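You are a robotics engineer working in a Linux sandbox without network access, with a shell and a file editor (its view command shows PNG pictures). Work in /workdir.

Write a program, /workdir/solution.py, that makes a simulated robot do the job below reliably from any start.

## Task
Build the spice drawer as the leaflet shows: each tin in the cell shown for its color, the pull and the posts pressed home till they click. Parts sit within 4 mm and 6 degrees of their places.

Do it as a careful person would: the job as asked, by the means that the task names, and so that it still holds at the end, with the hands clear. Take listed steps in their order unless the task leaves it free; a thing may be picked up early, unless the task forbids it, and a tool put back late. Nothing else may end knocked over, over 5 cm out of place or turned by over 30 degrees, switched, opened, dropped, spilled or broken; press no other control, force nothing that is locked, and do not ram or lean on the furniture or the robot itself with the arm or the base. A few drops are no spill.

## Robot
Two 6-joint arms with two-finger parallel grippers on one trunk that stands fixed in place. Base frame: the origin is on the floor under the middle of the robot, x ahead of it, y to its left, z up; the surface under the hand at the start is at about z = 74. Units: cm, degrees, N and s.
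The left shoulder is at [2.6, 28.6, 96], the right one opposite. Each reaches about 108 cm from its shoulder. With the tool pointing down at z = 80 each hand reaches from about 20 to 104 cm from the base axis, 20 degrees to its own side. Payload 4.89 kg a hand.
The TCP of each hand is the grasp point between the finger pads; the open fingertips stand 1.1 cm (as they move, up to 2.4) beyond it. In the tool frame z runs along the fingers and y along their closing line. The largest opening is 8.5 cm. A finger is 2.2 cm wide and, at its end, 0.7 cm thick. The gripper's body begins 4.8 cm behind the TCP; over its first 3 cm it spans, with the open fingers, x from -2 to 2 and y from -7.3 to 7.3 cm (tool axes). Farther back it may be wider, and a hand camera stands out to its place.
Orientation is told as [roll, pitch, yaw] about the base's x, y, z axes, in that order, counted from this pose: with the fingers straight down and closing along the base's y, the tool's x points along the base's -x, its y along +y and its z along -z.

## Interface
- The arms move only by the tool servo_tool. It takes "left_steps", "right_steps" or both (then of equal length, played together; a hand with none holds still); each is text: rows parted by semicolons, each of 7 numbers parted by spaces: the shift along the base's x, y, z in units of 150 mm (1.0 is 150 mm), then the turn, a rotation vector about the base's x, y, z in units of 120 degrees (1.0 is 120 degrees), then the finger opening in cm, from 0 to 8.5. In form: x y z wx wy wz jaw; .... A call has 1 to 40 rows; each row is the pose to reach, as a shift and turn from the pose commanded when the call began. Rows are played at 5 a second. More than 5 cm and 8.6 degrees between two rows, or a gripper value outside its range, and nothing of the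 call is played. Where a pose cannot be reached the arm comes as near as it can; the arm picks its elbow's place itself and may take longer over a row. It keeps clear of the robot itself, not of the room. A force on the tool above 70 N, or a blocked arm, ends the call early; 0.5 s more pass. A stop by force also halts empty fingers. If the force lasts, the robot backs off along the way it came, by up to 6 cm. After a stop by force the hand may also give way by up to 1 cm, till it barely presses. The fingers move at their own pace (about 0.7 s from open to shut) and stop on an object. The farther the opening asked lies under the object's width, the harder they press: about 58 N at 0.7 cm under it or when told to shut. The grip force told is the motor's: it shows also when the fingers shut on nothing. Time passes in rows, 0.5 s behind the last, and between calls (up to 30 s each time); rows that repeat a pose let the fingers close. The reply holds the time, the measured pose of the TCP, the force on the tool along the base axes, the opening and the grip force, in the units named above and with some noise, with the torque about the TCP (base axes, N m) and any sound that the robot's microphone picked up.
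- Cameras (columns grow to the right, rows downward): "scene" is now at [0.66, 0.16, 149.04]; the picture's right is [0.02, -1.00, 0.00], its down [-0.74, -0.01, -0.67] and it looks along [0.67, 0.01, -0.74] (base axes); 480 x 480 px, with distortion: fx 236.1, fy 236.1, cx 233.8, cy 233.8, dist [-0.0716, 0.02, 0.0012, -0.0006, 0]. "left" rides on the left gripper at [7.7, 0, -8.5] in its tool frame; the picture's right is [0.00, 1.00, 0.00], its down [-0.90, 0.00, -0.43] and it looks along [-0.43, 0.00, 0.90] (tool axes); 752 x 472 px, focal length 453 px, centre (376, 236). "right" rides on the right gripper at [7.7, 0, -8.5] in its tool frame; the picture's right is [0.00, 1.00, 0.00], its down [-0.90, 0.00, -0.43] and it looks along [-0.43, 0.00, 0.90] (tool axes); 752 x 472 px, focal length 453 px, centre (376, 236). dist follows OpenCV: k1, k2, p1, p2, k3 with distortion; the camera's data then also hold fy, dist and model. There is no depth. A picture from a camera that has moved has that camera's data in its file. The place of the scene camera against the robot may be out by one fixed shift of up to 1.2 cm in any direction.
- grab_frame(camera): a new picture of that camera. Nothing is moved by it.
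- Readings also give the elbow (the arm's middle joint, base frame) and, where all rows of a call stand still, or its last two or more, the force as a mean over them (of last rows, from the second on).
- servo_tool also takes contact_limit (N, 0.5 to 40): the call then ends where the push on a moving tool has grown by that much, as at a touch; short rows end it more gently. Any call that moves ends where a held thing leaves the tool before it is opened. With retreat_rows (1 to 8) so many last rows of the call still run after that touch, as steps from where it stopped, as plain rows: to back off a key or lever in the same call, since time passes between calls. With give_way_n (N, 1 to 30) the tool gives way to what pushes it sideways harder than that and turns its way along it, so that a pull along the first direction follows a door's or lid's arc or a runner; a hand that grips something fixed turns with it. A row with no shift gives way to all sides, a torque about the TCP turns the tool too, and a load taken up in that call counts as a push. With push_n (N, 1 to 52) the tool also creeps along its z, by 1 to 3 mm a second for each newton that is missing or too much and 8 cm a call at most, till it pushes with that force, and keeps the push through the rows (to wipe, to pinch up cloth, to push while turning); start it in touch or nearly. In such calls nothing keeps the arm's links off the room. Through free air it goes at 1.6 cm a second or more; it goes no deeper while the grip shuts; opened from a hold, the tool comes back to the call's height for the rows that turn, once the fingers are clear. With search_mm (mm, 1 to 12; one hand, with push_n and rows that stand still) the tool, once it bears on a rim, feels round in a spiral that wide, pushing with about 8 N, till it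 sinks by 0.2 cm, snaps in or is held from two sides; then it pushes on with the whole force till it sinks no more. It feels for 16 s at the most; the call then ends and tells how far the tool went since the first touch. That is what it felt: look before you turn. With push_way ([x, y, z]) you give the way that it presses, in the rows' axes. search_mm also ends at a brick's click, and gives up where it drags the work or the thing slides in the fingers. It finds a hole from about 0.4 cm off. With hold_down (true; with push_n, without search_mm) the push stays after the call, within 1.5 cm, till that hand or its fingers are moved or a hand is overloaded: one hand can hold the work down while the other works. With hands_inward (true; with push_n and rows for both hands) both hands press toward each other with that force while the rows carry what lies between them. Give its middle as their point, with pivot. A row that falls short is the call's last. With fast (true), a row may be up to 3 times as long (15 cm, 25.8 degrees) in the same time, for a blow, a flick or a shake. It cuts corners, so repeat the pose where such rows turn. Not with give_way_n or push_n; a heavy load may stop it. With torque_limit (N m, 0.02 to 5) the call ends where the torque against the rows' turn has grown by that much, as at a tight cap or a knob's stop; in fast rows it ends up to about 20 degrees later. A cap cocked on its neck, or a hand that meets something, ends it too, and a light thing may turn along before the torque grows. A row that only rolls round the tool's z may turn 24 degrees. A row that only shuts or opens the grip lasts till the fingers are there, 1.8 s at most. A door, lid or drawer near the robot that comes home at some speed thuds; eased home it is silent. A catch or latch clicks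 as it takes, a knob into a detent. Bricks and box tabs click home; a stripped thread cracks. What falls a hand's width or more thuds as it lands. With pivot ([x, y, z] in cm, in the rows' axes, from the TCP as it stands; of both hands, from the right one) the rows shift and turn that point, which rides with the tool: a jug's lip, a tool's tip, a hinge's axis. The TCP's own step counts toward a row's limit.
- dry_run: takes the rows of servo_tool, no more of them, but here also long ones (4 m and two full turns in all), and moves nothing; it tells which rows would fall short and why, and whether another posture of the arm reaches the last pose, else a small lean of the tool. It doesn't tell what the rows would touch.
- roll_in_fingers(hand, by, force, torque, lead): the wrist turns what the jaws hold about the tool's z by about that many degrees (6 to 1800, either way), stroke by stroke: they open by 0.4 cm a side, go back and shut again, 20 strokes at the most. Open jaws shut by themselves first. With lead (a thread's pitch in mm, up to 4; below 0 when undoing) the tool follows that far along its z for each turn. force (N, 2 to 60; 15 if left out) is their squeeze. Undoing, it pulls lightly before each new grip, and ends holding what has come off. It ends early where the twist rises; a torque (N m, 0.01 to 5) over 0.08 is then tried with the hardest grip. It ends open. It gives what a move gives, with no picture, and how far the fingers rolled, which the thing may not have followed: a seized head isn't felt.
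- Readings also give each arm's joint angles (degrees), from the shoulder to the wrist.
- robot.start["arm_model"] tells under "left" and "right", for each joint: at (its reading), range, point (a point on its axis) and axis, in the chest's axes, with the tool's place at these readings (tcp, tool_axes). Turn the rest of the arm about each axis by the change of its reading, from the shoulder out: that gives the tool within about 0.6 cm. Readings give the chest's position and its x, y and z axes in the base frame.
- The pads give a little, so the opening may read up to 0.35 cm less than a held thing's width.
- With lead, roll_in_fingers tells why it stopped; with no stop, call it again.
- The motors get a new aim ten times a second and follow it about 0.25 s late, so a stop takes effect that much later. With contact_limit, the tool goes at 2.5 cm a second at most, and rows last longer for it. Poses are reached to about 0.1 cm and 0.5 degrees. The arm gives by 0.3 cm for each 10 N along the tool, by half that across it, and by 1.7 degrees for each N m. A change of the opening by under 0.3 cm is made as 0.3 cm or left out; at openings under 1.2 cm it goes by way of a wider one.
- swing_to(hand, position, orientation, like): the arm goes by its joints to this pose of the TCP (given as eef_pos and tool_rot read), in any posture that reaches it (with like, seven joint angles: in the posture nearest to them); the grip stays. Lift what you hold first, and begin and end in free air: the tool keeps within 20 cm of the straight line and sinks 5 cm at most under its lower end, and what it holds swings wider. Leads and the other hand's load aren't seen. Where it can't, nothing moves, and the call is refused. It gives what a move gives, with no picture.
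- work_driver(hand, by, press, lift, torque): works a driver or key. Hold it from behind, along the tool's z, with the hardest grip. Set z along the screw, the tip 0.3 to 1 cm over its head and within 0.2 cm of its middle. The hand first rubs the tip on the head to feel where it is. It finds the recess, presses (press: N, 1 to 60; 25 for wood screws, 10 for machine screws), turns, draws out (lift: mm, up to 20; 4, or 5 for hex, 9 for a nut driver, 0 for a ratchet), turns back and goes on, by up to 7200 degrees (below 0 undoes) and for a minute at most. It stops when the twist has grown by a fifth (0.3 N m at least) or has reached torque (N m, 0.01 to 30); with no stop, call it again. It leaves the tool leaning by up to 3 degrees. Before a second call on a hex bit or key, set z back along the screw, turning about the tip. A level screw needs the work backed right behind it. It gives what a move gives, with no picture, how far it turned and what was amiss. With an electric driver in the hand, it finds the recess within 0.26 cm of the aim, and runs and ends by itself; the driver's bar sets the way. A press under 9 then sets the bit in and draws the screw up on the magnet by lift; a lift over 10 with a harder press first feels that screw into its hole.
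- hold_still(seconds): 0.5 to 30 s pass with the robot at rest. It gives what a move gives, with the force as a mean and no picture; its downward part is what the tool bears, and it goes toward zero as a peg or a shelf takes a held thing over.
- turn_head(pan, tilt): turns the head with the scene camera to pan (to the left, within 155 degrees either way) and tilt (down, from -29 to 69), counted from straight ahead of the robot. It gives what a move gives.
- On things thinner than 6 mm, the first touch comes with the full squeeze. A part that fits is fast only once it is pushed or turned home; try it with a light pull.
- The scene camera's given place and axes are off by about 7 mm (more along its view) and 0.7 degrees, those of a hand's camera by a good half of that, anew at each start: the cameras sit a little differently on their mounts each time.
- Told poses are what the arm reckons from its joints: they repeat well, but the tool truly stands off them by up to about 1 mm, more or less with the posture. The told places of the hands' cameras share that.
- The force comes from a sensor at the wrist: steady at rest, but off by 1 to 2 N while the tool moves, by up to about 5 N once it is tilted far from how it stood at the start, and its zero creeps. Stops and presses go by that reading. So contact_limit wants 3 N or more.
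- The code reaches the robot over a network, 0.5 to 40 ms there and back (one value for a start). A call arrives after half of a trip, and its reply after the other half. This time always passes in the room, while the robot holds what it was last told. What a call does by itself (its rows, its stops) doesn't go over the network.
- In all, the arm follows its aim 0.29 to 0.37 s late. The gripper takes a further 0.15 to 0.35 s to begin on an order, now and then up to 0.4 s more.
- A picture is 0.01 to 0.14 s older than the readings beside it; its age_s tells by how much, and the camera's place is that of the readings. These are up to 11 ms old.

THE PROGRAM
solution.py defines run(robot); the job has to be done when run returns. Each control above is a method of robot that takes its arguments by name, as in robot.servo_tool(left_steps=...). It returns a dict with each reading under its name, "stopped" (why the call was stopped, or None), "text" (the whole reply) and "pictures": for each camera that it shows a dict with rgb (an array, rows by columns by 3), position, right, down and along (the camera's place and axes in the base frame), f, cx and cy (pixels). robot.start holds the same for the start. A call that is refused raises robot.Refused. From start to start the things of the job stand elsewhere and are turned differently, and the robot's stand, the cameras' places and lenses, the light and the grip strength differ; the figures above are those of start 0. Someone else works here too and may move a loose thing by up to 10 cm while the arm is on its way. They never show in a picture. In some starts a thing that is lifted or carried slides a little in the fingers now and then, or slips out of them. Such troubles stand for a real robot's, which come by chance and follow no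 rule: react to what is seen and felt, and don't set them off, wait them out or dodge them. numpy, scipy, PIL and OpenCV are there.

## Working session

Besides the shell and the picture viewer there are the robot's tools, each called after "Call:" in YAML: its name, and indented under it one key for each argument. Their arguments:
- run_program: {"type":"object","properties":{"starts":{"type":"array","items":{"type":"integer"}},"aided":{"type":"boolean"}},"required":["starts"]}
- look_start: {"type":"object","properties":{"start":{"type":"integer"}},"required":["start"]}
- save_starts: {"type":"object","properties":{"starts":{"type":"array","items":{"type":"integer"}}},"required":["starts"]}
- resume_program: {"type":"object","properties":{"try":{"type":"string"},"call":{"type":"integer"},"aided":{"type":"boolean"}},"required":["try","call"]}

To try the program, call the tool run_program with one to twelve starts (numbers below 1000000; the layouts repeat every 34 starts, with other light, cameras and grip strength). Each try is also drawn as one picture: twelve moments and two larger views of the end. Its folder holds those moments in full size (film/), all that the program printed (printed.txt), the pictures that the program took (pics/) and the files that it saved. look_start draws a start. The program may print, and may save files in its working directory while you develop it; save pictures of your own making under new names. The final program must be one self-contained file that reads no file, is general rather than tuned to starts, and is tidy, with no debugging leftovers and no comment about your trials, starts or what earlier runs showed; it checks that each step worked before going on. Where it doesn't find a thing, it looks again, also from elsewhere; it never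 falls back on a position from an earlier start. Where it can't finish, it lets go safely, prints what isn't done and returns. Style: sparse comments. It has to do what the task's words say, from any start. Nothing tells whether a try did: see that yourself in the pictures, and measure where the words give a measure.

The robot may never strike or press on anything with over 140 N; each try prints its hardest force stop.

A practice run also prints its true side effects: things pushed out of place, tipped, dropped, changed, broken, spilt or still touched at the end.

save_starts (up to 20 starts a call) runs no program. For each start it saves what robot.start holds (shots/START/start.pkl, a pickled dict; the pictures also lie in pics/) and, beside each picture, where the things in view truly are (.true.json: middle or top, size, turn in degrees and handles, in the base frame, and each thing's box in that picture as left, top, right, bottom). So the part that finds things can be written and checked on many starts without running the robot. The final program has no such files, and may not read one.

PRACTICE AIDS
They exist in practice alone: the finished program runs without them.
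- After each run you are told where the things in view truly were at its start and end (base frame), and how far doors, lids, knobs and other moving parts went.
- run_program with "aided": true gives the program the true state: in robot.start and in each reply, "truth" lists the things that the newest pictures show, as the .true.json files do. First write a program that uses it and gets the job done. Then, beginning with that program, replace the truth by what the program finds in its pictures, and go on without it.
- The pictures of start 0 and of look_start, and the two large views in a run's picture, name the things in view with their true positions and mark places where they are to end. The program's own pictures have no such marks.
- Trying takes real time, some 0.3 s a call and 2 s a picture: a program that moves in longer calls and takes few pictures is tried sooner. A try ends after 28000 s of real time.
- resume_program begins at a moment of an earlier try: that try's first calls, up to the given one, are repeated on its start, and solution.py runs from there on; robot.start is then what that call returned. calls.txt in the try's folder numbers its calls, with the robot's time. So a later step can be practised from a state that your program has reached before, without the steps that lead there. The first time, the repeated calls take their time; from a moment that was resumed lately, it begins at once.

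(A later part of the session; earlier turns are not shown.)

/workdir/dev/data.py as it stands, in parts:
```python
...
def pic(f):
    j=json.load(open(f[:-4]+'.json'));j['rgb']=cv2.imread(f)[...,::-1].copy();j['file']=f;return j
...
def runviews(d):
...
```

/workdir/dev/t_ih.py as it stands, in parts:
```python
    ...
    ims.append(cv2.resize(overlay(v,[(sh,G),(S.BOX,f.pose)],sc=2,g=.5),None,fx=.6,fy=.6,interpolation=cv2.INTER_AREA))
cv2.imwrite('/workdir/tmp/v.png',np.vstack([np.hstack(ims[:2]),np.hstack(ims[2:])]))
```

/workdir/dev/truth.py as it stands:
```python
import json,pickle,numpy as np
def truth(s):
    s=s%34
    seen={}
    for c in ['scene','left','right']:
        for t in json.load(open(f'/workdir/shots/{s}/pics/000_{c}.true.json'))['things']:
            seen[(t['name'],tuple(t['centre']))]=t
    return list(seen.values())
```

Call:
run_program:
  starts: [11,14,22,33,31,26,5,29,21,23,19,1]

```text
start 11: the program ran to its end; ended at 455 s after 260 calls; force stops 0; side effects: none; picture: runs/017_start11/film.png
truly, at the start (base frame, cm): spice drawer box middle [69.6, 4.9, 77.1], turned -89.0 degrees; long divider middle [89.5, -1.1, 77.3], turned -77.0 degrees; long divider middle [93.0, -0.3, 77.3], turned -77.0 degrees; short divider middle [75.4, 43.7, 77.3], turned -37.0 degrees; short divider middle [73.1, 40.7, 77.3], turned -37.0 degrees; short divider middle [70.8, 37.6, 77.3], turned -37.0 degrees; slotted drawer front middle [72.2, 25.4, 80.6], turned -92.0 degrees; paprika tin middle [60.3, -21.2, 77.9], turned -124.0 degrees; basil tin middle [71.8, -19.7, 77.9], turned 158.0 degrees; curry tin middle [78.4, -51.7, 77.9], turned 91.0 degrees; salt tin middle [92.9, -28.3, 77.9], turned -100.0 degrees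; gallery rail middle [62.8, -34.1, 76.1], turned 27.0 degrees; gallery rail middle [64.7, -37.9, 76.1], turned 27.0 degrees; edge pull middle [108.8, 34.2, 74.9], turned -157.0 degrees; rail post middle [83.8, -18.4, 78.1], turned -88.0 degrees; rail post middle [83.9, -22.6, 78.1], turned -88.0 degrees
truly, at the end (base frame, cm): spice drawer box middle [69.6, 4.9, 77.1], turned -89.0 degrees; long divider middle [66.3, 4.3, 77.5], turned -89.0 degrees; long divider middle [72.9, 4.5, 77.5], turned -89.0 degrees; short divider middle [69.4, 11.0, 77.5], turned 1.0 degrees; short divider middle [69.6, 4.4, 77.5], turned 1.0 degrees; short divider middle [69.8, -2.2, 77.5], turned 1.0 degrees; slotted drawer front middle [69.2, 19.9, 80.2], turned -89.0 degrees; paprika tin middle [60.3, -21.2, 77.9], turned -124.0 degrees; basil tin middle [71.8, -19.7, 77.9], turned 158.0 degrees; curry tin middle [78.4, -51.7, 77.9], turned 91.0 degrees; salt tin middle [92.9, -28.3, 77.9], turned -100.0 degrees; gallery rail middle [62.8, -34.1, 76.1], turned 27.0 degrees; gallery rail middle [64.7, -37.9, 76.1], turned 27.0 degrees; edge pull middle [108.8, 34.2, 74.9], turned -157.0 degrees; rail rest middle [63.7, -36.0, 74.8], turned -63.0 degrees
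Stopped: the pull is not where it was. Not fitted: blue tin, yellow tin, green tin, red tin, post, post, post, post, rail, rail, pull.

start 14: the program ran to its end; ended at 759 s after 493 calls; force stops 0; side effects: none; picture: runs/017_start14/film.png
truly, at the start (base frame, cm): spice drawer box middle [70.3, -1.1, 77.1], turned -83.0 degrees; long divider middle [88.5, -4.3, 77.3], turned -90.0 degrees; long divider middle [92.1, -4.3, 77.3], turned -90.0 degrees; short divider middle [76.1, 40.0, 77.3], turned -12.0 degrees; short divider middle [75.3, 36.3, 77.3], turned -12.0 degrees; short divider middle [74.5, 32.6, 77.3], turned -12.0 degrees; slotted drawer front middle [72.1, 21.3, 80.6], turned -96.0 degrees; paprika tin middle [63.0, -34.0, 77.9], turned -120.0 degrees; basil tin middle [98.6, -31.1, 77.9], turned -25.0 degrees; curry tin middle [73.4, -23.5, 77.9], turned -61.0 degrees; salt tin middle [75.2, -34.5, 77.9], turned -89.0 degrees; gallery rail middle [74.3, -46.5, 76.1], turned 26.0 degrees; gallery rail middle [76.1, -50.2, 76.1], turned 26.0 degrees; edge pull middle [97.3, 26.7, 74.9], turned -47.0 degrees; rail post middle [82.4, -23.5, 78.1], turned -84.0 degrees; rail post middle [82.8, -27.7, 78.1], turned -84.0 degrees
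truly, at the end (base frame, cm): spice drawer box middle [70.2, -1.1, 77.1], turned -83.0 degrees; long divider middle [67.0, -2.0, 77.5], turned -83.0 degrees; long divider middle [73.6, -1.2, 77.5], turned -83.0 degrees; short divider middle [70.3, -1.6, 77.5], turned 7.0 degrees; short divider middle [71.1, -8.2, 77.5], turned 7.0 degrees; short divider middle [69.5, 4.9, 77.5], turned 7.0 degrees; slotted drawer front middle [68.4, 13.7, 80.2], turned -83.0 degrees; paprika tin middle [69.0, 8.2, 78.7], turned -113.0 degrees; basil tin middle [76.4, 2.4, 78.7], turned -18.0 degrees; curry tin middle [64.1, -5.7, 78.7], turned -54.0 degrees; salt tin middle [71.5, -11.4, 78.7], turned -82.0 degrees; gallery rail middle [80.7, -0.3, 84.3], turned 97.0 degrees; gallery rail middle [60.0, -2.9, 84.3], turned 97.0 degrees; edge pull middle [68.3, 14.5, 85.2], turned -83.0 degrees; rail post middle [79.3, 10.6, 81.9], turned -83.0 degrees; rail post middle [61.3, -13.8, 81.9], turned -82.0 degrees
The spice drawer is built.

start 22: the program ran to its end; ended at 819 s after 499 calls; force stops 0; side effects: none; picture: runs/017_start22/film.png
truly, at the start (base frame, cm): spice drawer box middle [68.6, -1.0, 77.1], turned 97.0 degrees; long divider middle [85.9, 2.4, 77.3], turned -87.0 degrees; long divider middle [89.5, 2.6, 77.3], turned -87.0 degrees; short divider middle [68.1, 37.4, 77.3], turned -7.0 degrees; short divider middle [67.6, 33.6, 77.3], turned -7.0 degrees; short divider middle [67.1, 29.9, 77.3], turned -7.0 degrees; slotted drawer front middle [72.3, 21.3, 80.6], turned -88.0 degrees; paprika tin middle [67.1, -34.8, 77.9], turned -62.0 degrees; basil tin middle [74.5, -23.6, 77.9], turned 14.0 degrees; curry tin middle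 [58.2, -22.5, 77.9], turned 91.0 degrees; salt tin middle [96.7, -28.4, 77.9], turned -121.0 degrees; gallery rail middle [69.1, -46.3, 76.1], turned 4.0 degrees; gallery rail middle [69.4, -50.5, 76.1], turned 4.0 degrees; edge pull middle [76.3, 45.8, 74.9], turned 101.0 degrees; rail post middle [85.6, -24.8, 78.1], turned -96.0 degrees; rail post middle [85.2, -29.0, 78.1], turned -96.0 degrees
truly, at the end (base frame, cm): spice drawer box middle [68.6, -1.0, 77.1], turned 97.0 degrees; long divider middle [71.9, -0.1, 77.5], turned -83.0 degrees; long divider middle [65.3, -0.9, 77.5], turned -83.0 degrees; short divider middle [68.5, -0.4, 77.5], turned 7.0 degrees; short divider middle [69.3, -7.0, 77.5], turned 7.0 degrees; short divider middle [67.8, 6.1, 77.5], turned 7.0 degrees; slotted drawer front middle [70.4, -15.9, 80.2], turned 97.0 degrees; paprika tin middle [69.8, -10.3, 78.7], turned -55.0 degrees; basil tin middle [62.5, -4.5, 78.7], turned 21.0 degrees; curry tin middle [74.7, 3.6, 78.7], turned 98.0 degrees; salt tin middle [67.4, 9.4, 78.7], turned -114.0 degrees; gallery rail middle [78.9, 0.7, 84.3], turned 97.0 degrees; gallery rail middle [58.3, -1.6, 84.3], turned -83.0 degrees; edge pull middle [70.5, -16.7, 85.2], turned 97.0 degrees; rail post middle [57.0, 9.2, 81.9], turned -99.0 degrees; rail post middle [59.5, -12.6, 81.9], turned -98.0 degrees
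The spice drawer is built.

start 33: the program ran to its end; ended at 797 s after 456 calls; force stops 0; side effects: none; picture: runs/017_start33/film.png
truly, at the start (base frame, cm): spice drawer box middle [75.8, -5.2, 77.1], turned 86.0 degrees; long divider middle [93.6, -2.4, 77.3], turned -83.0 degrees; long divider middle [97.2, -1.9, 77.3], turned -83.0 degrees; short divider middle [81.0, 30.8, 77.3], turned -2.0 degrees; short divider middle [80.8, 27.0, 77.3], turned -2.0 degrees; short divider middle [80.7, 23.2, 77.3], turned -2.0 degrees; slotted drawer front middle [81.1, 15.5, 80.6], turned -90.0 degrees; paprika tin middle [70.0, -35.8, 77.9], turned -128.0 degrees; basil tin middle [79.8, -35.3, 77.9], turned -145.0 degrees; curry tin middle [97.8, -39.5, 77.9], turned -105.0 degrees; salt tin middle [70.9, -60.0, 77.9], turned -127.0 degrees; gallery rail middle [86.3, -46.5, 76.1], turned 3.0 degrees; gallery rail middle [86.6, -50.7, 76.1], turned 3.0 degrees; edge pull middle [97.7, 29.7, 74.9], turned 148.0 degrees; rail post middle [96.7, -19.9, 78.1], turned -108.0 degrees; rail post middle [95.4, -23.9, 78.1], turned -108.0 degrees
truly, at the end (base frame, cm): spice drawer box middle [75.6, -4.5, 77.1], turned 86.0 degrees; long divider middle [78.9, -4.3, 77.5], turned -94.0 degrees; long divider middle [72.3, -3.8, 77.5], turned -94.0 degrees; short divider middle [75.6, -4.0, 77.5], turned -4.0 degrees; short divider middle [75.2, -10.6, 77.5], turned -4.0 degrees; short divider middle [76.1, 2.5, 77.5], turned -4.0 degrees; slotted drawer front middle [74.4, -19.4, 80.2], turned 86.0 degrees; paprika tin middle [75.0, -13.8, 78.7], turned -133.0 degrees; basil tin middle [68.7, -6.7, 78.7], turned -150.0 degrees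; curry tin middle [82.4, -1.2, 78.7], turned -96.0 degrees; salt tin middle [76.2, 6.0, 78.7], turned -132.0 degrees; gallery rail middle [86.3, -46.5, 76.1], turned 3.0 degrees; gallery rail middle [86.6, -50.7, 76.1], turned 3.0 degrees; edge pull middle [74.4, -20.1, 85.2], turned 86.0 degrees
Stopped: the post is not where it was. Not fitted: post, post, post, post, rail, rail.

start 31: the program ran to its end; ended at 968 s after 546 calls; force stops 0; side effects: none; picture: runs/017_start31/film.png
truly, at the start (base frame, cm): spice drawer box middle [75.7, 5.3, 77.1], turned -85.0 degrees; long divider middle [95.2, 0.9, 77.3], turned -93.0 degrees; long divider middle [98.8, 0.8, 77.3], turned -93.0 degrees; short divider middle [78.3, 45.7, 77.3], turned 5.0 degrees; short divider middle [78.7, 41.9, 77.3], turned 5.0 degrees; short divider middle [79.0, 38.1, 77.3], turned 5.0 degrees; slotted drawer front middle [77.6, 27.0, 80.6], turned -91.0 degrees; paprika tin middle [70.7, -17.1, 77.9], turned -97.0 degrees; basil tin middle [69.2, -25.6, 77.9], turned -119.0 degrees; curry tin middle [94.1, -26.9, 77.9], turned -73.0 degrees; salt tin middle [74.8, -47.6, 77.9], turned 80.0 degrees; gallery rail middle [77.9, -35.9, 76.1], turned 1.0 degrees; gallery rail middle [78.0, -40.1, 76.1], turned 1.0 degrees; edge pull middle [95.8, 33.3, 74.9], turned 157.0 degrees; rail post middle [83.8, -14.8, 78.1], turned -89.0 degrees; rail post middle [83.9, -19.0, 78.1], turned -89.0 degrees
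truly, at the end (base frame, cm): spice drawer box middle [76.0, 5.3, 77.1], turned -85.0 degrees; long divider middle [72.8, 4.5, 77.5], turned -85.0 degrees; long divider middle [79.4, 5.1, 77.5], turned -85.0 degrees; short divider middle [76.7, -1.7, 77.5], turned 5.0 degrees; short divider middle [75.5, 11.4, 77.5], turned 5.0 degrees; short divider middle [76.0, 4.8, 77.5], turned 5.0 degrees; slotted drawer front middle [74.6, 20.3, 80.2], turned -85.0 degrees; paprika tin middle [75.4, 14.9, 78.7], turned -93.0 degrees; basil tin middle [82.6, 8.5, 78.7], turned -115.0 degrees; curry tin middle [69.9, 1.2, 78.7], turned -68.0 degrees; salt tin middle [77.1, -5.2, 78.7], turned 84.0 degrees; gallery rail middle [86.5, 5.7, 84.3], turned 95.0 degrees; gallery rail middle [65.7, 4.0, 84.3], turned -85.0 degrees; edge pull middle [74.5, 21.1, 85.2], turned -85.0 degrees; rail post middle [66.7, -7.0, 81.9], turned -83.0 degrees; rail post middle [64.7, 14.9, 81.9], turned -84.0 degrees
The spice drawer is built.

start 26: the program ran to its end; ended at 805 s after 503 calls; force stops 0; side effects: none; picture: runs/017_start26/film.png
truly, at the start (base frame, cm): spice drawer box middle [76.4, 3.6, 77.1], turned -92.0 degrees; long divider middle [93.9, 0.2, 77.3], turned -88.0 degrees; long divider middle [97.5, 0.4, 77.3], turned -88.0 degrees; short divider middle [71.1, 45.5, 77.3], turned 33.0 degrees; short divider middle [73.2, 42.3, 77.3], turned 33.0 degrees; short divider middle [75.3, 39.2, 77.3], turned 33.0 degrees; slotted drawer front middle [74.2, 23.3, 80.6], turned -90.0 degrees; paprika tin middle [63.8, -32.5, 77.9], turned -20.0 degrees; basil tin middle [75.3, -19.0, 77.9], turned -114.0 degrees; curry tin middle [66.5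, -18.4, 77.9], turned -15.0 degrees; salt tin middle [81.2, -27.8, 77.9], turned -84.0 degrees; gallery rail middle [82.9, -38.3, 76.1], turned -13.0 degrees; gallery rail middle [81.9, -42.4, 76.1], turned -13.0 degrees; edge pull middle [89.8, 39.6, 74.9], turned -39.0 degrees; rail post middle [96.7, -18.4, 78.1], turned -122.0 degrees; rail post middle [94.5, -22.0, 78.1], turned -122.0 degrees
truly, at the end (base frame, cm): spice drawer box middle [76.4, 3.6, 77.1], turned -92.0 degrees; long divider middle [73.1, 3.3, 77.5], turned -92.0 degrees; long divider middle [79.7, 3.0, 77.5], turned -92.0 degrees; short divider middle [76.3, 3.1, 77.5], turned -2.0 degrees; short divider middle [76.1, -3.5, 77.5], turned -2.0 degrees; short divider middle [76.6, 9.7, 77.5], turned -2.0 degrees; slotted drawer front middle [76.9, 18.6, 80.2], turned -92.0 degrees; paprika tin middle [76.7, 13.0, 78.7], turned -22.0 degrees; basil tin middle [83.0, 6.1, 78.7], turned -116.0 degrees; curry tin middle [69.6, 0.1, 78.7], turned -17.0 degrees; salt tin middle [75.9, -6.8, 78.7], turned -86.0 degrees; gallery rail middle [66.0, 3.5, 84.3], turned -92.0 degrees; gallery rail middle [86.8, 2.8, 84.3], turned 88.0 degrees; edge pull middle [76.9, 19.4, 85.2], turned -92.0 degrees; rail post middle [86.3, -8.2, 81.9], turned -122.0 degrees; rail post middle [87.1, 13.8, 81.9], turned -125.0 degrees
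The spice drawer is built.

start 5: the program ran to its end; ended at 777 s after 499 calls; force stops 0; side effects: none; picture: runs/017_start5/film.png
truly, at the start (base frame, cm): spice drawer box middle [69.0, 4.3, 77.1], turned -93.0 degrees; long divider middle [89.3, 2.7, 77.3], turned -94.0 degrees; long divider middle [92.8, 2.5, 77.3], turned -94.0 degrees; short divider middle [72.5, 43.1, 77.3], turned 5.0 degrees; short divider middle [72.8, 39.3, 77.3], turned 5.0 degrees; short divider middle [73.2, 35.5, 77.3], turned 5.0 degrees; slotted drawer front middle [70.6, 25.4, 80.6], turned -88.0 degrees; paprika tin middle [66.7, -20.9, 77.9], turned 85.0 degrees; basil tin middle [67.8, -29.5, 77.9], turned -87.0 degrees; curry tin middle [84.1, -17.9, 77.9], turned 3.0 degrees; salt tin middle [70.7, -49.1, 77.9], turned 150.0 degrees; gallery rail middle [74.4, -37.5, 76.1], turned 2.0 degrees; gallery rail middle [74.5, -41.7, 76.1], turned 2.0 degrees; edge pull middle [91.1, 23.9, 74.9], turned 148.0 degrees; rail post middle [76.2, -19.8, 78.1], turned -90.0 degrees; rail post middle [76.3, -24.0, 78.1], turned -90.0 degrees
truly, at the end (base frame, cm): spice drawer box middle [69.2, 4.3, 77.1], turned -93.0 degrees; long divider middle [65.8, 3.9, 77.5], turned -93.0 degrees; long divider middle [72.4, 3.6, 77.5], turned -93.0 degrees; short divider middle [69.5, 10.3, 77.5], turned -3.0 degrees; short divider middle [69.1, 3.8, 77.5], turned -3.0 degrees; short divider middle [68.8, -2.8, 77.5], turned -3.0 degrees; slotted drawer front middle [70.0, 19.2, 80.2], turned -93.0 degrees; paprika tin middle [69.7, 13.6, 78.7], turned 82.0 degrees; basil tin middle [75.9, 6.7, 78.7], turned -90.0 degrees; curry tin middle [62.3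, 0.8, 78.7], turned -1.0 degrees; salt tin middle [68.7, -6.2, 78.7], turned 146.0 degrees; gallery rail middle [58.8, 4.3, 84.3], turned 87.0 degrees; gallery rail middle [79.5, 3.1, 84.3], turned 87.0 degrees; edge pull middle [70.0, 20.0, 85.2], turned -93.0 degrees; rail post middle [58.2, -6.7, 81.9], turned -96.0 degrees; rail post middle [59.4, 15.3, 81.9], turned -94.0 degrees
The spice drawer is built.

start 29: the program ran to its end; ended at 903 s after 580 calls; force stops 0; side effects: none; picture: runs/017_start29/film.png
truly, at the start (base frame, cm): spice drawer box middle [72.4, -1.5, 77.1], turned -94.0 degrees; long divider middle [89.8, -3.3, 77.3], turned -96.0 degrees; long divider middle [93.3, -3.6, 77.3], turned -96.0 degrees; short divider middle [73.5, 37.6, 77.3], turned 7.0 degrees; short divider middle [74.0, 33.9, 77.3], turned 7.0 degrees; short divider middle [74.4, 30.1, 77.3], turned 7.0 degrees; slotted drawer front middle [82.3, 20.5, 80.6], turned -99.0 degrees; paprika tin middle [63.2, -23.9, 77.9], turned -3.0 degrees; basil tin middle [80.5, -26.3, 77.9], turned -32.0 degrees; curry tin middle [98.2, -44.8, 77.9], turned -116.0 degrees; salt tin middle [68.2, -33.4, 77.9], turned -137.0 degrees; gallery rail middle [75.4, -42.4, 76.1], turned 2.0 degrees; gallery rail middle [75.6, -46.6, 76.1], turned 2.0 degrees; edge pull middle [98.1, 29.5, 74.9], turned 178.0 degrees; rail post middle [90.8, -22.6, 78.1], turned -99.0 degrees; rail post middle [90.1, -26.7, 78.1], turned -99.0 degrees
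truly, at the end (base frame, cm): spice drawer box middle [72.5, -1.5, 77.1], turned -94.0 degrees; long divider middle [69.2, -1.7, 77.5], turned -94.0 degrees; long divider middle [75.8, -2.2, 77.5], turned -94.0 degrees; short divider middle [73.0, 4.6, 77.5], turned -4.0 degrees; short divider middle [72.5, -2.0, 77.5], turned -4.0 degrees; short divider middle [72.0, -8.5, 77.5], turned -4.0 degrees; slotted drawer front middle [73.7, 13.5, 80.2], turned -94.0 degrees; paprika tin middle [73.3, 7.9, 78.7], turned -6.0 degrees; basil tin middle [79.3, 0.8, 78.7], turned -35.0 degrees; curry tin middle [65.7, -4.7, 78.7], turned -120.0 degrees; salt tin middle [71.7, -11.8, 78.7], turned -140.0 degrees; gallery rail middle [62.1, -1.2, 84.3], turned 86.0 degrees; gallery rail middle [82.9, -2.7, 84.3], turned 85.0 degrees; edge pull middle [73.7, 14.2, 85.2], turned -94.0 degrees; rail post middle [61.3, -12.2, 81.9], turned -95.0 degrees
The spice drawer is built.

start 21: the program ran to its end; ended at 831 s after 541 calls; force stops 0; side effects: none; picture: runs/017_start21/film.png
truly, at the start (base frame, cm): spice drawer box middle [68.4, 3.0, 77.1], turned 3.0 degrees; long divider middle [90.5, 4.3, 77.3], turned -82.0 degrees; long divider middle [94.1, 4.8, 77.3], turned -82.0 degrees; short divider middle [77.8, 38.1, 77.3], turned 2.0 degrees; short divider middle [77.9, 34.3, 77.3], turned 2.0 degrees; short divider middle [78.0, 30.5, 77.3], turned 2.0 degrees; slotted drawer front middle [70.3, 21.1, 80.6], turned -97.0 degrees; paprika tin middle [67.8, -16.8, 77.9], turned 169.0 degrees; basil tin middle [89.0, -32.8, 77.9], turned -131.0 degrees; curry tin middle [63.9, -25.7, 77.9], turned -43.0 degrees; salt tin middle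 [58.3, -16.4, 77.9], turned -100.0 degrees; gallery rail middle [73.4, -46.9, 76.1], turned 24.0 degrees; gallery rail middle [75.1, -50.7, 76.1], turned 24.0 degrees; edge pull middle [94.5, 27.7, 74.9], turned 2.0 degrees; rail post middle [75.9, -19.2, 78.1], turned -82.0 degrees; rail post middle [76.4, -23.4, 78.1], turned -82.0 degrees
truly, at the end (base frame, cm): spice drawer box middle [68.7, 3.1, 77.1], turned 3.0 degrees; long divider middle [69.3, -0.2, 77.5], turned -177.0 degrees; long divider middle [69.0, 6.4, 77.5], turned -177.0 degrees; short divider middle [62.6, 2.8, 77.5], turned -87.0 degrees; short divider middle [75.8, 3.5, 77.5], turned -87.0 degrees; short divider middle [69.2, 3.1, 77.5], turned -87.0 degrees; slotted drawer front middle [53.7, 2.2, 80.2], turned 3.0 degrees; paprika tin middle [59.3, 2.6, 78.7], turned 172.0 degrees; basil tin middle [65.5, 9.6, 78.7], turned -128.0 degrees; curry tin middle [73.0, -3.2, 78.7], turned -40.0 degrees; salt tin middle [79.0, 3.6, 78.7], turned -97.0 degrees; gallery rail middle [69.7, -7.3, 84.3], turned 3.0 degrees; gallery rail middle [68.7, 13.5, 84.3], turned -177.0 degrees; edge pull middle [52.9, 2.2, 85.2], turned 3.0 degrees; rail post middle [58.8, -7.9, 81.9], turned -72.0 degrees
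The spice drawer is built.

start 23: the program ran to its end; ended at 605 s after 349 calls; force stops 0; side effects: none; picture: runs/017_start23/film.png
truly, at the start (base frame, cm): spice drawer box middle [76.1, 5.5, 77.1], turned -92.0 degrees; long divider middle [94.1, 4.8, 77.3], turned -96.0 degrees; long divider middle [97.7, 4.4, 77.3], turned -96.0 degrees; short divider middle [74.7, 45.0, 77.3], turned -14.0 degrees; short divider middle [73.8, 41.3, 77.3], turned -14.0 degrees; short divider middle [72.9, 37.6, 77.3], turned -14.0 degrees; slotted drawer front middle [77.4, 26.2, 80.6], turned -85.0 degrees; paprika tin middle [73.2, -31.7, 77.9], turned -62.0 degrees; basil tin middle [80.4, -22.2, 77.9], turned -96.0 degrees; curry tin middle [70.0, -22.5, 77.9], turned 15.0 degrees; salt tin middle [101.1, -24.1, 77.9], turned 96.0 degrees; gallery rail middle [87.3, -39.1, 76.1], turned 3.0 degrees; gallery rail middle [87.5, -43.3, 76.1], turned 3.0 degrees; edge pull middle [106.1, 39.1, 74.9], turned 121.0 degrees; rail post middle [90.7, -18.4, 78.1], turned -96.0 degrees; rail post middle [90.3, -22.6, 78.1], turned -96.0 degrees
truly, at the end (base frame, cm): spice drawer box middle [75.7, 5.5, 77.1], turned -93.0 degrees; long divider middle [72.4, 5.1, 77.5], turned -93.0 degrees; long divider middle [93.2, 4.3, 77.3], turned -96.0 degrees; short divider middle [74.7, 45.0, 77.3], turned -14.0 degrees; short divider middle [73.8, 41.3, 77.3], turned -14.0 degrees; short divider middle [72.9, 37.6, 77.3], turned -14.0 degrees; slotted drawer front middle [77.4, 26.2, 80.6], turned -85.0 degrees; paprika tin middle [73.2, -31.7, 77.9], turned -62.0 degrees; basil tin middle [80.4, -22.2, 77.9], turned -96.0 degrees; curry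 tin middle [70.0, -22.5, 77.9], turned 15.0 degrees; salt tin middle [101.1, -24.1, 77.9], turned 96.0 degrees; gallery rail middle [87.3, -39.1, 76.1], turned 3.0 degrees; gallery rail middle [87.5, -43.3, 76.1], turned 3.0 degrees; edge pull middle [106.1, 39.1, 74.9], turned 121.0 degrees; rail post middle [90.7, -18.4, 78.1], turned -96.0 degrees; rail post middle [90.3, -22.6, 78.1], turned -96.0 degrees
Stopped: the long divider would not go in. Not fitted: front, blue tin, yellow tin, green tin, red tin, short divider, short divider, short divider, long divider, post, post, post, post, rail, rail, pull.

start 19: the program ran to its end; ended at 849 s after 561 calls; force stops 0; side effects: none; picture: runs/017_start19/film.png
truly, at the start (base frame, cm): spice drawer box middle [53.3, -42.9, 77.1], turned -136.0 degrees; long divider middle [66.8, -54.3, 77.3], turned -142.0 degrees; long divider middle [69.0, -57.1, 77.3], turned -142.0 degrees; short divider middle [85.5, -15.8, 77.3], turned -16.0 degrees; short divider middle [84.5, -19.4, 77.3], turned -16.0 degrees; short divider middle [83.4, -23.1, 77.3], turned -16.0 degrees; slotted drawer front middle [70.5, -27.3, 80.6], turned -125.0 degrees; paprika tin middle [26.5, -60.8, 77.9], turned -165.0 degrees; basil tin middle [23.5, -85.3, 77.9], turned 95.0 degrees; curry tin middle [35.3, -55.9, 77.9], turned -131.0 degrees; salt tin middle [57.1, -82.3, 77.9], turned -145.0 degrees; gallery rail middle [33.2, -78.3, 76.1], turned -44.0 degrees; gallery rail middle [30.3, -81.3, 76.1], turned -44.0 degrees; edge pull middle [97.2, -39.3, 74.9], turned 167.0 degrees; rail post middle [47.0, -63.8, 78.1], turned -115.0 degrees; rail post middle [45.2, -67.6, 78.1], turned -115.0 degrees
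truly, at the end (base frame, cm): spice drawer box middle [53.4, -43.0, 77.1], turned -136.0 degrees; long divider middle [50.7, -40.9, 77.5], turned -136.0 degrees; long divider middle [55.3, -45.7, 77.5], turned -136.0 degrees; short divider middle [57.8, -38.7, 77.5], turned -46.0 degrees; short divider middle [48.3, -47.9, 77.5], turned -46.0 degrees; short divider middle [53.0, -43.3, 77.5], turned -46.0 degrees; slotted drawer front middle [64.1, -32.5, 80.2], turned -136.0 degrees; paprika tin middle [60.1, -36.3, 78.7], turned -165.0 degrees; basil tin middle [60.0, -45.7, 78.7], turned 96.0 degrees; curry tin middle [46.0, -40.9, 78.7], turned -131.0 degrees; salt tin middle [46.0, -50.2, 78.7], turned -145.0 degrees; gallery rail middle [60.3, -50.7, 84.3], turned 44.0 degrees; gallery rail middle [45.8, -35.8, 84.3], turned 44.0 degrees; edge pull middle [64.7, -31.9, 85.2], turned -136.0 degrees; rail post middle [52.4, -58.4, 81.9], turned -121.0 degrees; rail post middle [68.2, -43.1, 81.9], turned -121.0 degrees
The spice drawer is built.

start 1: the program ran to its end; ended at 801 s after 501 calls; force stops 0; side effects: none; picture: runs/017_start1/film.png
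truly, at the start (base frame, cm): spice drawer box middle [68.6, 4.3, 77.1], turned 82.0 degrees; long divider middle [86.9, 2.0, 77.3], turned -96.0 degrees; long divider middle [90.4, 1.6, 77.3], turned -96.0 degrees; short divider middle [77.9, 42.9, 77.3], turned -26.0 degrees; short divider middle [76.2, 39.5, 77.3], turned -26.0 degrees; short divider middle [74.6, 36.1, 77.3], turned -26.0 degrees; slotted drawer front middle [71.7, 26.4, 80.6], turned -92.0 degrees; paprika tin middle [60.7, -28.5, 77.9], turned 178.0 degrees; basil tin middle [94.4, -28.2, 77.9], turned 8.0 degrees; curry tin middle [62.1, -18.6, 77.9], turned -36.0 degrees; salt tin middle [72.2, -27.2, 77.9], turned -84.0 degrees; gallery rail middle [80.5, -40.0, 76.1], turned 18.0 degrees; gallery rail middle [81.8, -44.0, 76.1], turned 18.0 degrees; edge pull middle [93.0, 45.5, 74.9], turned -30.0 degrees; rail post middle [81.2, -18.6, 78.1], turned -81.0 degrees; rail post middle [81.9, -22.7, 78.1], turned -81.0 degrees
truly, at the end (base frame, cm): spice drawer box middle [68.7, 4.3, 77.1], turned 82.0 degrees; long divider middle [72.0, 4.4, 77.5], turned -97.0 degrees; long divider middle [65.4, 5.3, 77.5], turned -97.0 degrees; short divider middle [68.7, 4.8, 77.5], turned -7.0 degrees; short divider middle [69.5, 11.4, 77.5], turned -8.0 degrees; short divider middle [67.9, -1.8, 77.5], turned -8.0 degrees; slotted drawer front middle [66.7, -10.6, 80.2], turned 82.0 degrees; paprika tin middle [67.4, -5.0, 78.7], turned -176.0 degrees; basil tin middle [61.7, 2.3, 78.7], turned 15.0 degrees; curry tin middle [75.7, 7.2, 78.7], turned -29.0 degrees; salt tin middle [70.1, 14.6, 78.7], turned -78.0 degrees; gallery rail middle [79.0, 3.4, 84.3], turned 83.0 degrees; gallery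 rail middle [58.4, 6.2, 84.3], turned 82.0 degrees; edge pull middle [66.6, -11.3, 85.2], turned 82.0 degrees; rail post middle [59.8, 17.1, 81.9], turned -83.0 degrees; rail post middle [57.0, -4.7, 81.9], turned -82.0 degrees
The spice drawer is built.
```

```bash
cd /workdir && for s in 11 14 22 33 31 26 5 29 21 23 19 1; do echo "--- $s: $(grep -c sweep runs/017_start$s/log.txt) sweeps; $(grep '^table' runs/017_start$s/log.txt | cut -c1-60) $(grep -o 'leaflet.*' runs/017_start$s/log.txt|head -1)"; grep -E 'TROUBLE|^draw|pressed home|left the tool|blocked|thud' runs/017_start$s/log.txt | sed -E 's/ +/ /g' | cut -c1-230; done
```

```text
--- 11: 0 sweeps; table q 0.62 n 597 [88.12  3.06] 0.0 [ 1.05  0.59 -0.   -0.  leaflet [10.63 -6.64  0.64  0.    0.    0.02]
draw pull left 18.0 inf 3.8 [-167.88 48. 0. ] -10
TROUBLE the pull is not where it was
draw pull left 18.0 inf 3.8 [-167.62 48. 0. ] -10
TROUBLE the pull is not where it was
draw pull left 18.0 inf 3.8 [-167.69 48. 0. ] -10
TROUBLE the pull is not where it was
draw pull left 18.0 inf 3.8 [-167.93 48. 0. ] -10
TROUBLE the pull is not where it was
--- 14: 1 sweeps; table q 0.61 n 524 [88.05 -2.01] 0.0 [ 2.05 -1.01 -0.    0.  leaflet [10.31  0.04  0.54 -0.    0.    5.28]
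--- 22: 1 sweeps; table q 0.54 n 474 [88.07 -2.14] -0.1 [ 1.07 -1.14 -0.   -0. leaflet [ 6.82  0.18  0.58  0.   -0.   -0.11]
draw rail right 3.5999999999999996 inf 1.4 [93.9 30. 0. ] 0
--- 33: 5 sweeps; table q 0.46 n 427 [93.  -6.9] -0.0 [ 0.87 -0.52 -0.   -0.   leaflet [13.12 -8.84  0.41  0.    0.   -2.01]
draw long divider left 3.5999999999999996 inf 7.9 [171.91 40. -0. ] -15
TROUBLE the long divider is not where it was
 ~394 t: 697.0 r [ 81.71 -12.27 93.07] [85.8 0.2 -0.1] e [3.15 0.37] F [0.6 0.4 0. ] M [-0.03 0.08 -0.01] w 0.0 heard: thud | stopped in row 9 (right hand): the held thing left the tool; the commanded pose is now the measured one
TROUBLE the post slipped out of the fingers
TROUBLE the post is not where it was
TROUBLE the post is not where it was
TROUBLE the post is not where it was
--- 31: 15 sweeps; table q 0.54 n 464 [93.16  2.89] 0.1 [ 2.19 -3.74 -0.   -0.  leaflet [12.1   3.78  0.73 -0.    0.   -4.99]
draw long divider left 4.199999999999999 12.3 6.3 [-167.54 40. 0. ] 15
TROUBLE the long divider is not where it was
--- 26: 2 sweeps; table q 0.58 n 441 [92.99  3.09] 0.0 [ 2.99  0.09 -0.    0.  leaflet [ 8.55  5.06  0.54 -0.   -0.    0.07]
draw long divider left 2.9999999999999996 inf 7.9 [-178. 40. -0.] 0
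--- 5: 5 sweeps; table q 0.54 n 431 [88.03  2.93] 0.1 [ 0.03 -1.07 -0.   -0.  leaflet [12.59 -9.99  0.58  0.   -0.   -2.55]
--- 29: 6 sweeps; table q 0.48 n 519 [93.18 -2.11] -0.0 [ 3.2   2.51 -0.   -0. leaflet [12.44 -9.49  0.47  0.    0.    2.31]
 pressed home 0.12 0
draw pull left 8.0 inf 2.0 [ -1.74 -20. -0. ] 0
TROUBLE the pull would not go in
--- 21: 3 sweeps; table q 0.36 n 379 [87.94 -2.05] 0.2 [-1.06  0.95 -0.    0.  leaflet [12.39 -8.99  0.48  0.    0.   -3.02]
 ~96 t: 192.0 l [71.53 33.52 97.36] [-9.9 -0.1 0.1] e [29.52 77.29] F [0.1 0.1 0.1] M [0. 0.03 0.01] w 0.0 heard: thud | stopped in row 6 (left hand): the held thing left the tool; the commanded pose is now the measured one
TROUBLE the short divider slipped out of the fingers
 pressed home -0.22 0
--- 23: 9 sweeps; table q 0.52 n 426 [92.87  2.98] -0.1 [-0.1   0.36  0.    0. leaflet [11.78 -1.51  0.93  0.   -0.    3.8 ]
draw long divider left 3.5999999999999996 9.5 5.4 [173.63 30. -0. ] 0
TROUBLE the long divider would not go in
TROUBLE the long divider would not go in
TROUBLE the long divider would not go in
TROUBLE the long divider would not go in
--- 19: 1 sweeps; table q 0.56 n 466 [ 67.77 -56.66] -44.9 [ 1.84 -0.6  -0.    leaflet [ 8.04  1.59  0.4  -0.    0.    2.29]
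TROUBLE the front would not go in
--- 1: 1 sweeps; table q 0.61 n 526 [87.98  3.01] 0.0 [ 0.01 -0.52 -0.   -0.  leaflet [ 7.33 -1.84  0.52  0.    0.    0.02]
```

View /workdir/runs/017_start33/film.png

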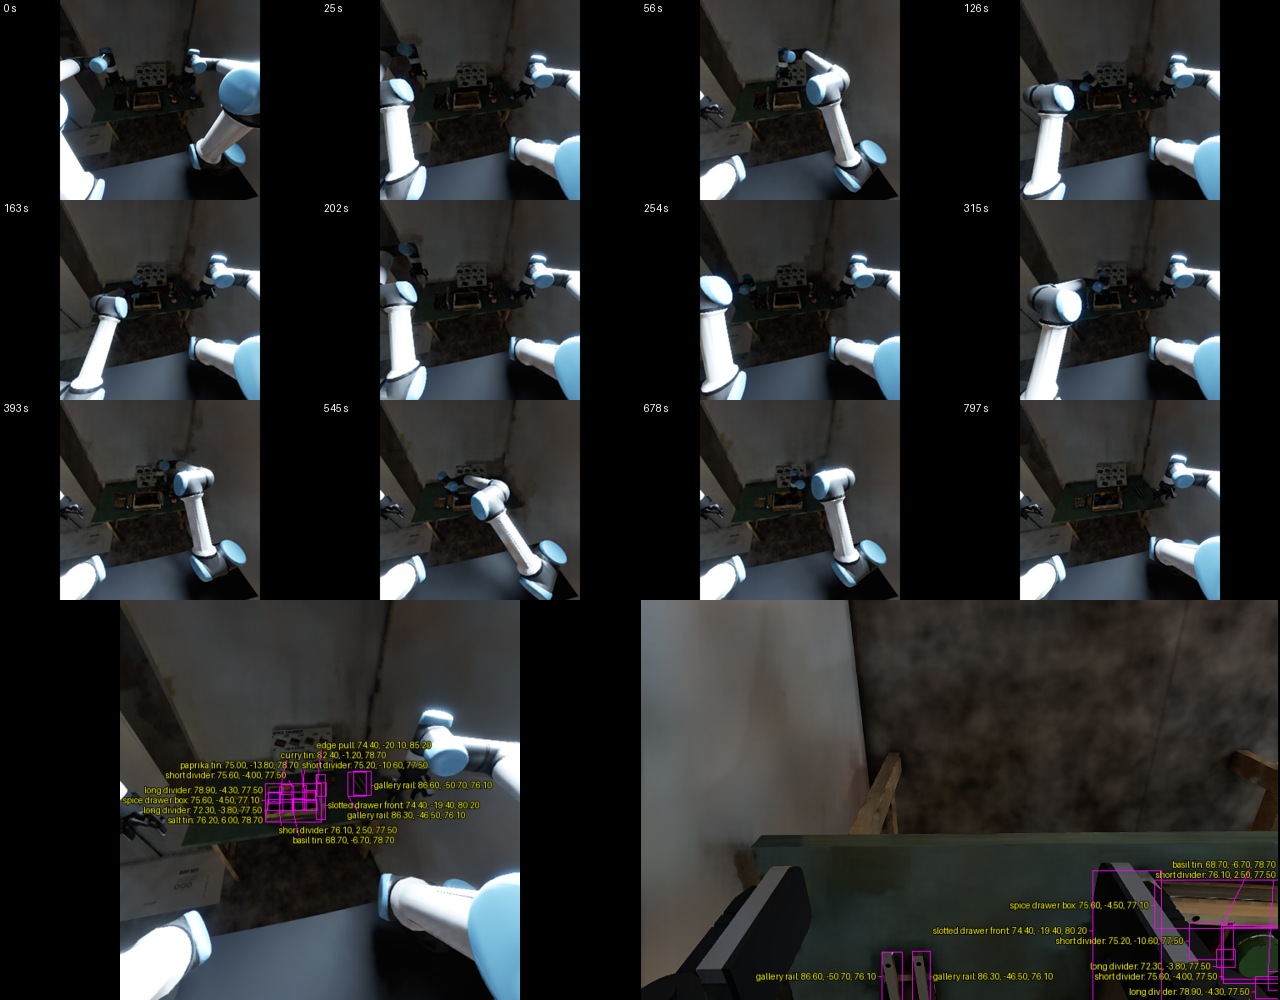

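```bash
cd /workdir && grep -B12 -A6 'left the tool' runs/017_start33/log.txt | sed -E 's/ +/ /g' | cut -c1-170; grep -B5 -A3 'left the tool' runs/017_start21/log.txt | sed -E 's/ +/ /g' | cut -c1-170
```

```text
 ~384 t: 680.8 r [ 74.95 -13.86 85.4 ] [85.8 0.1 -0.3] e [0.03 0. ] F [ 0. 0.5 -0.2] M [-0.06 0.01 -0.03] w 6.36 
 ~385 t: 682.7 r [ 74.88 -13.89 90.37] [85.8 0.1 -0.3] e [0.08 0. ] F [ 0. 0.7 -0.3] M [-0.1 0.01 -0.03] w 8.52 
seated #386 q 0.76 n 52 [ 0.09 0.07 -0.12 -0. 0.15 0. ]
===== post
chose post right 0.7 grip [ 0. 0. -0.9] [15. -0. 0.] put [85.87 -0.02 -0.02] 2.8 0
 ~387 t: 686.2 r [ 92.83 -31.74 92.26] [87.3 -0.1 0. ] e [0.07 0.23] F [-0.2 0.5 0.4] M [-0.08 -0.02 -0.01] w 8.52 
sight post #388 q 0.67 n 47 col 0.20 [-0. -0.02 0. ]
 ~389 t: 688.1 r [ 92.83 -31.76 85.18] [87.3 -0. 0.1] e [0.09 0.23] F [0.2 0.3 0. ] M [-0.04 0.04 0. ] w 2.84 
 ~390 t: 691.0 r [ 92.83 -31.85 80.24] [86.8 -0. 0.1] e [0.08 0.31] F [-0.4 -0.1 0.5] M [ 0.02 -0.05 0.01] w 2.84 {'contact_limit': 5} 
 ~391 t: 693.1 r [ 92.83 -31.85 80.24] [86.8 -0. 0.1] e [0. 0.] F [0.2 0.1 0.6] M [0. 0.02 0.01] w 1.36 
in hand #392 q 0.56 n 31 [-0.05 -0.07 0. ] loose 0.58 [ 0.11 -0.17 0.95]
 ~393 t: 694.7 r [ 92.85 -31.86 82.97] [86.8 -0. 0.1] e [0.04 0. ] F [ 0.2 -0.1 -0.3] M [ 0.02 0.04 -0.02] w 1.36 
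 ~394 t: 697.0 r [ 81.71 -12.27 93.07] [85.8 0.2 -0.1] e [3.15 0.37] F [0.6 0.4 0. ] M [-0.03 0.08 -0.01] w 0.0 heard: thud | stopped in row 9 (right hand): the held thin
TROUBLE the post slipped out of the fingers
 ~395 t: 700.3 r [ 79.19 -48.83 107.25] [-0.1 19.8 0. ] e [0.12 0.22] F [0.1 1. 0. ] M [-0.14 0.02 0.05] w 8.52 
 ~397 t: 702.3 r [ 91.07 -47.75 104.82] [ 25.2 0.4 -12.2] e [0.09 0.5 ] F [-0.2 0. 0.1] M [-0.02 -0.04 -0.03] w 8.52 
 ~399 t: 705.5 r [ 90.98 -22.06 104.69] [-25.4 -0.1 12.2] e [0.11 0.44] F [ 0.3 -0.1 0.6] M [0. 0.07 0. ] w 8.52 
 ~401 t: 707.3 r [ 73.85 -20.91 106.87] [ 0.1 9.9 -0.1] e [0.08 0.19] F [0.4 0.6 0.6] M [-0.08 0.04 0.02] w 8.52 
 ~403 t: 710.1 r [ 40.03 -41.97 105.98] [0.1 0.2 0.1] e [0.05 0.24] F [0.4 0.8 0.5] M [-0.09 0.07 -0.02] w 8.52 
 ~91 t: 184.2 l [72.27 37.84 83.84] [1.8 0.2 0. ] e [0.09 0.2 ] F [0.8 0.2 0.2] M [-0.02 0.12 0.03] w 2.19 
 ~92 t: 186.6 l [72.2 37.92 79.98] [ 1.8 -0.2 -0.1] e [0.06 0.22] F [ 0.4 -0.7 0.4] M [0.11 0.04 0.02] w 2.16 {'contact_limit': 5} 
 ~93 t: 188.6 l [72.2 37.92 79.98] [ 1.8 -0.2 -0.1] e [0. 0.] F [ 0.3 -0.7 0.5] M [0.1 0.03 0.01] w 0.59 
in hand #94 q 0.83 n 25 [-0. -0.02 -0.02] loose 0.84 [-0.03 0.09 -0.16]
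 ~95 t: 190.3 l [72.19 37.92 83.35] [ 1.8 -0.2 -0.1] e [0.07 0. ] F [ 1. -0.4 -0.7] M [0.07 0.15 0. ] w 0.59 
 ~96 t: 192.0 l [71.53 33.52 97.36] [-9.9 -0.1 0.1] e [29.52 77.29] F [0.1 0.1 0.1] M [0. 0.03 0.01] w 0.0 heard: thud | stopped in row 6 (left hand): the held thing left
TROUBLE the short divider slipped out of the fingers
 ~97 t: 194.5 l [ 40. 41.95 106.03] [-0.2 -0.1 -0.1] e [0.06 0.25] F [1.4 0.3 0.5] M [-0.05 0.22 -0.01] w 8.53 
 ~98 t: 196.9 r [ 74.46 -44.12 107.17] [ 0.1 19.9 -0.1] e [0.09 0.15] F [-1.1 0.9 -0.7] M [-0.1 -0.12 0.06] w 8.53 
```

```bash
cd /workdir/dev && cat show.py; cat > pics.py <<'E'
from data import *
d='/workdir/runs/'+sys.argv[1];V=runviews(d);ns=list(map(int,sys.argv[3:]));cols=int(sys.argv[2])
ims=[]
for n in ns:
    k=min(x for x in V if x>=n);im=pic(V[k].file)['rgb'][::-1,::-1,::-1].astype(float)
    im=(255*np.clip(im/np.quantile(im,.995),0,1)**0.65).astype(np.uint8).copy();cv2.putText(im,str(k),(5,20),0,.7,(0,255,255),2);ims.append(im)
while len(ims)%cols: ims.append(ims[0]*0)
cv2.imwrite('/workdir/tmp/v.png',np.vstack([np.hstack(ims[i:i+cols]) for i in range(0,len(ims),cols)]))
E
python3 pics.py 017_start33 2 400 402
```

```text
import cv2,sys,numpy as np,argparse
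ap=argparse.ArgumentParser();ap.add_argument('f',nargs='+');ap.add_argument('-s',type=float,default=1);ap.add_argument('-g',type=float,default=0.7);ap.add_argument('-c',type=int,default=2);ap.add_argument('-r',action='store_true');ap.add_argument('-o',default='tmp/v.png');ap.add_argument('-b',type=int,nargs=4)
a=ap.parse_args();ims=[]
for f in a.f:
    im=cv2.imread(f)
    if a.b: im=im[a.b[1]:a.b[3],a.b[0]:a.b[2]]
    if a.r: im=im[::-1,::-1]
    im=cv2.resize(im,None,fx=a.s,fy=a.s,interpolation=cv2.INTER_CUBIC if a.s>=1 else cv2.INTER_AREA)
    im=(255*(im/255.)**a.g).astype(np.uint8)
    cv2.putText(im,'/'.join(f.split('/')[-3::2]),(3,12),0,0.4,(0,255,255),1)
    ims.append(im)
H=max(i.shape[0] for i in ims);W=max(i.shape[1] for i in ims)
ims=[cv2.copyMakeBorder(i,0,H-i.shape[0],0,W-i.shape[1],0) for i in ims]
c=min(a.c,len(ims))
while len(ims)%c: ims.append(ims[0]*0)
cv2.imwrite(a.o,np.vstack([np.hstack(ims[i:i+c]) for i in range(0,len(ims),c)]))
```

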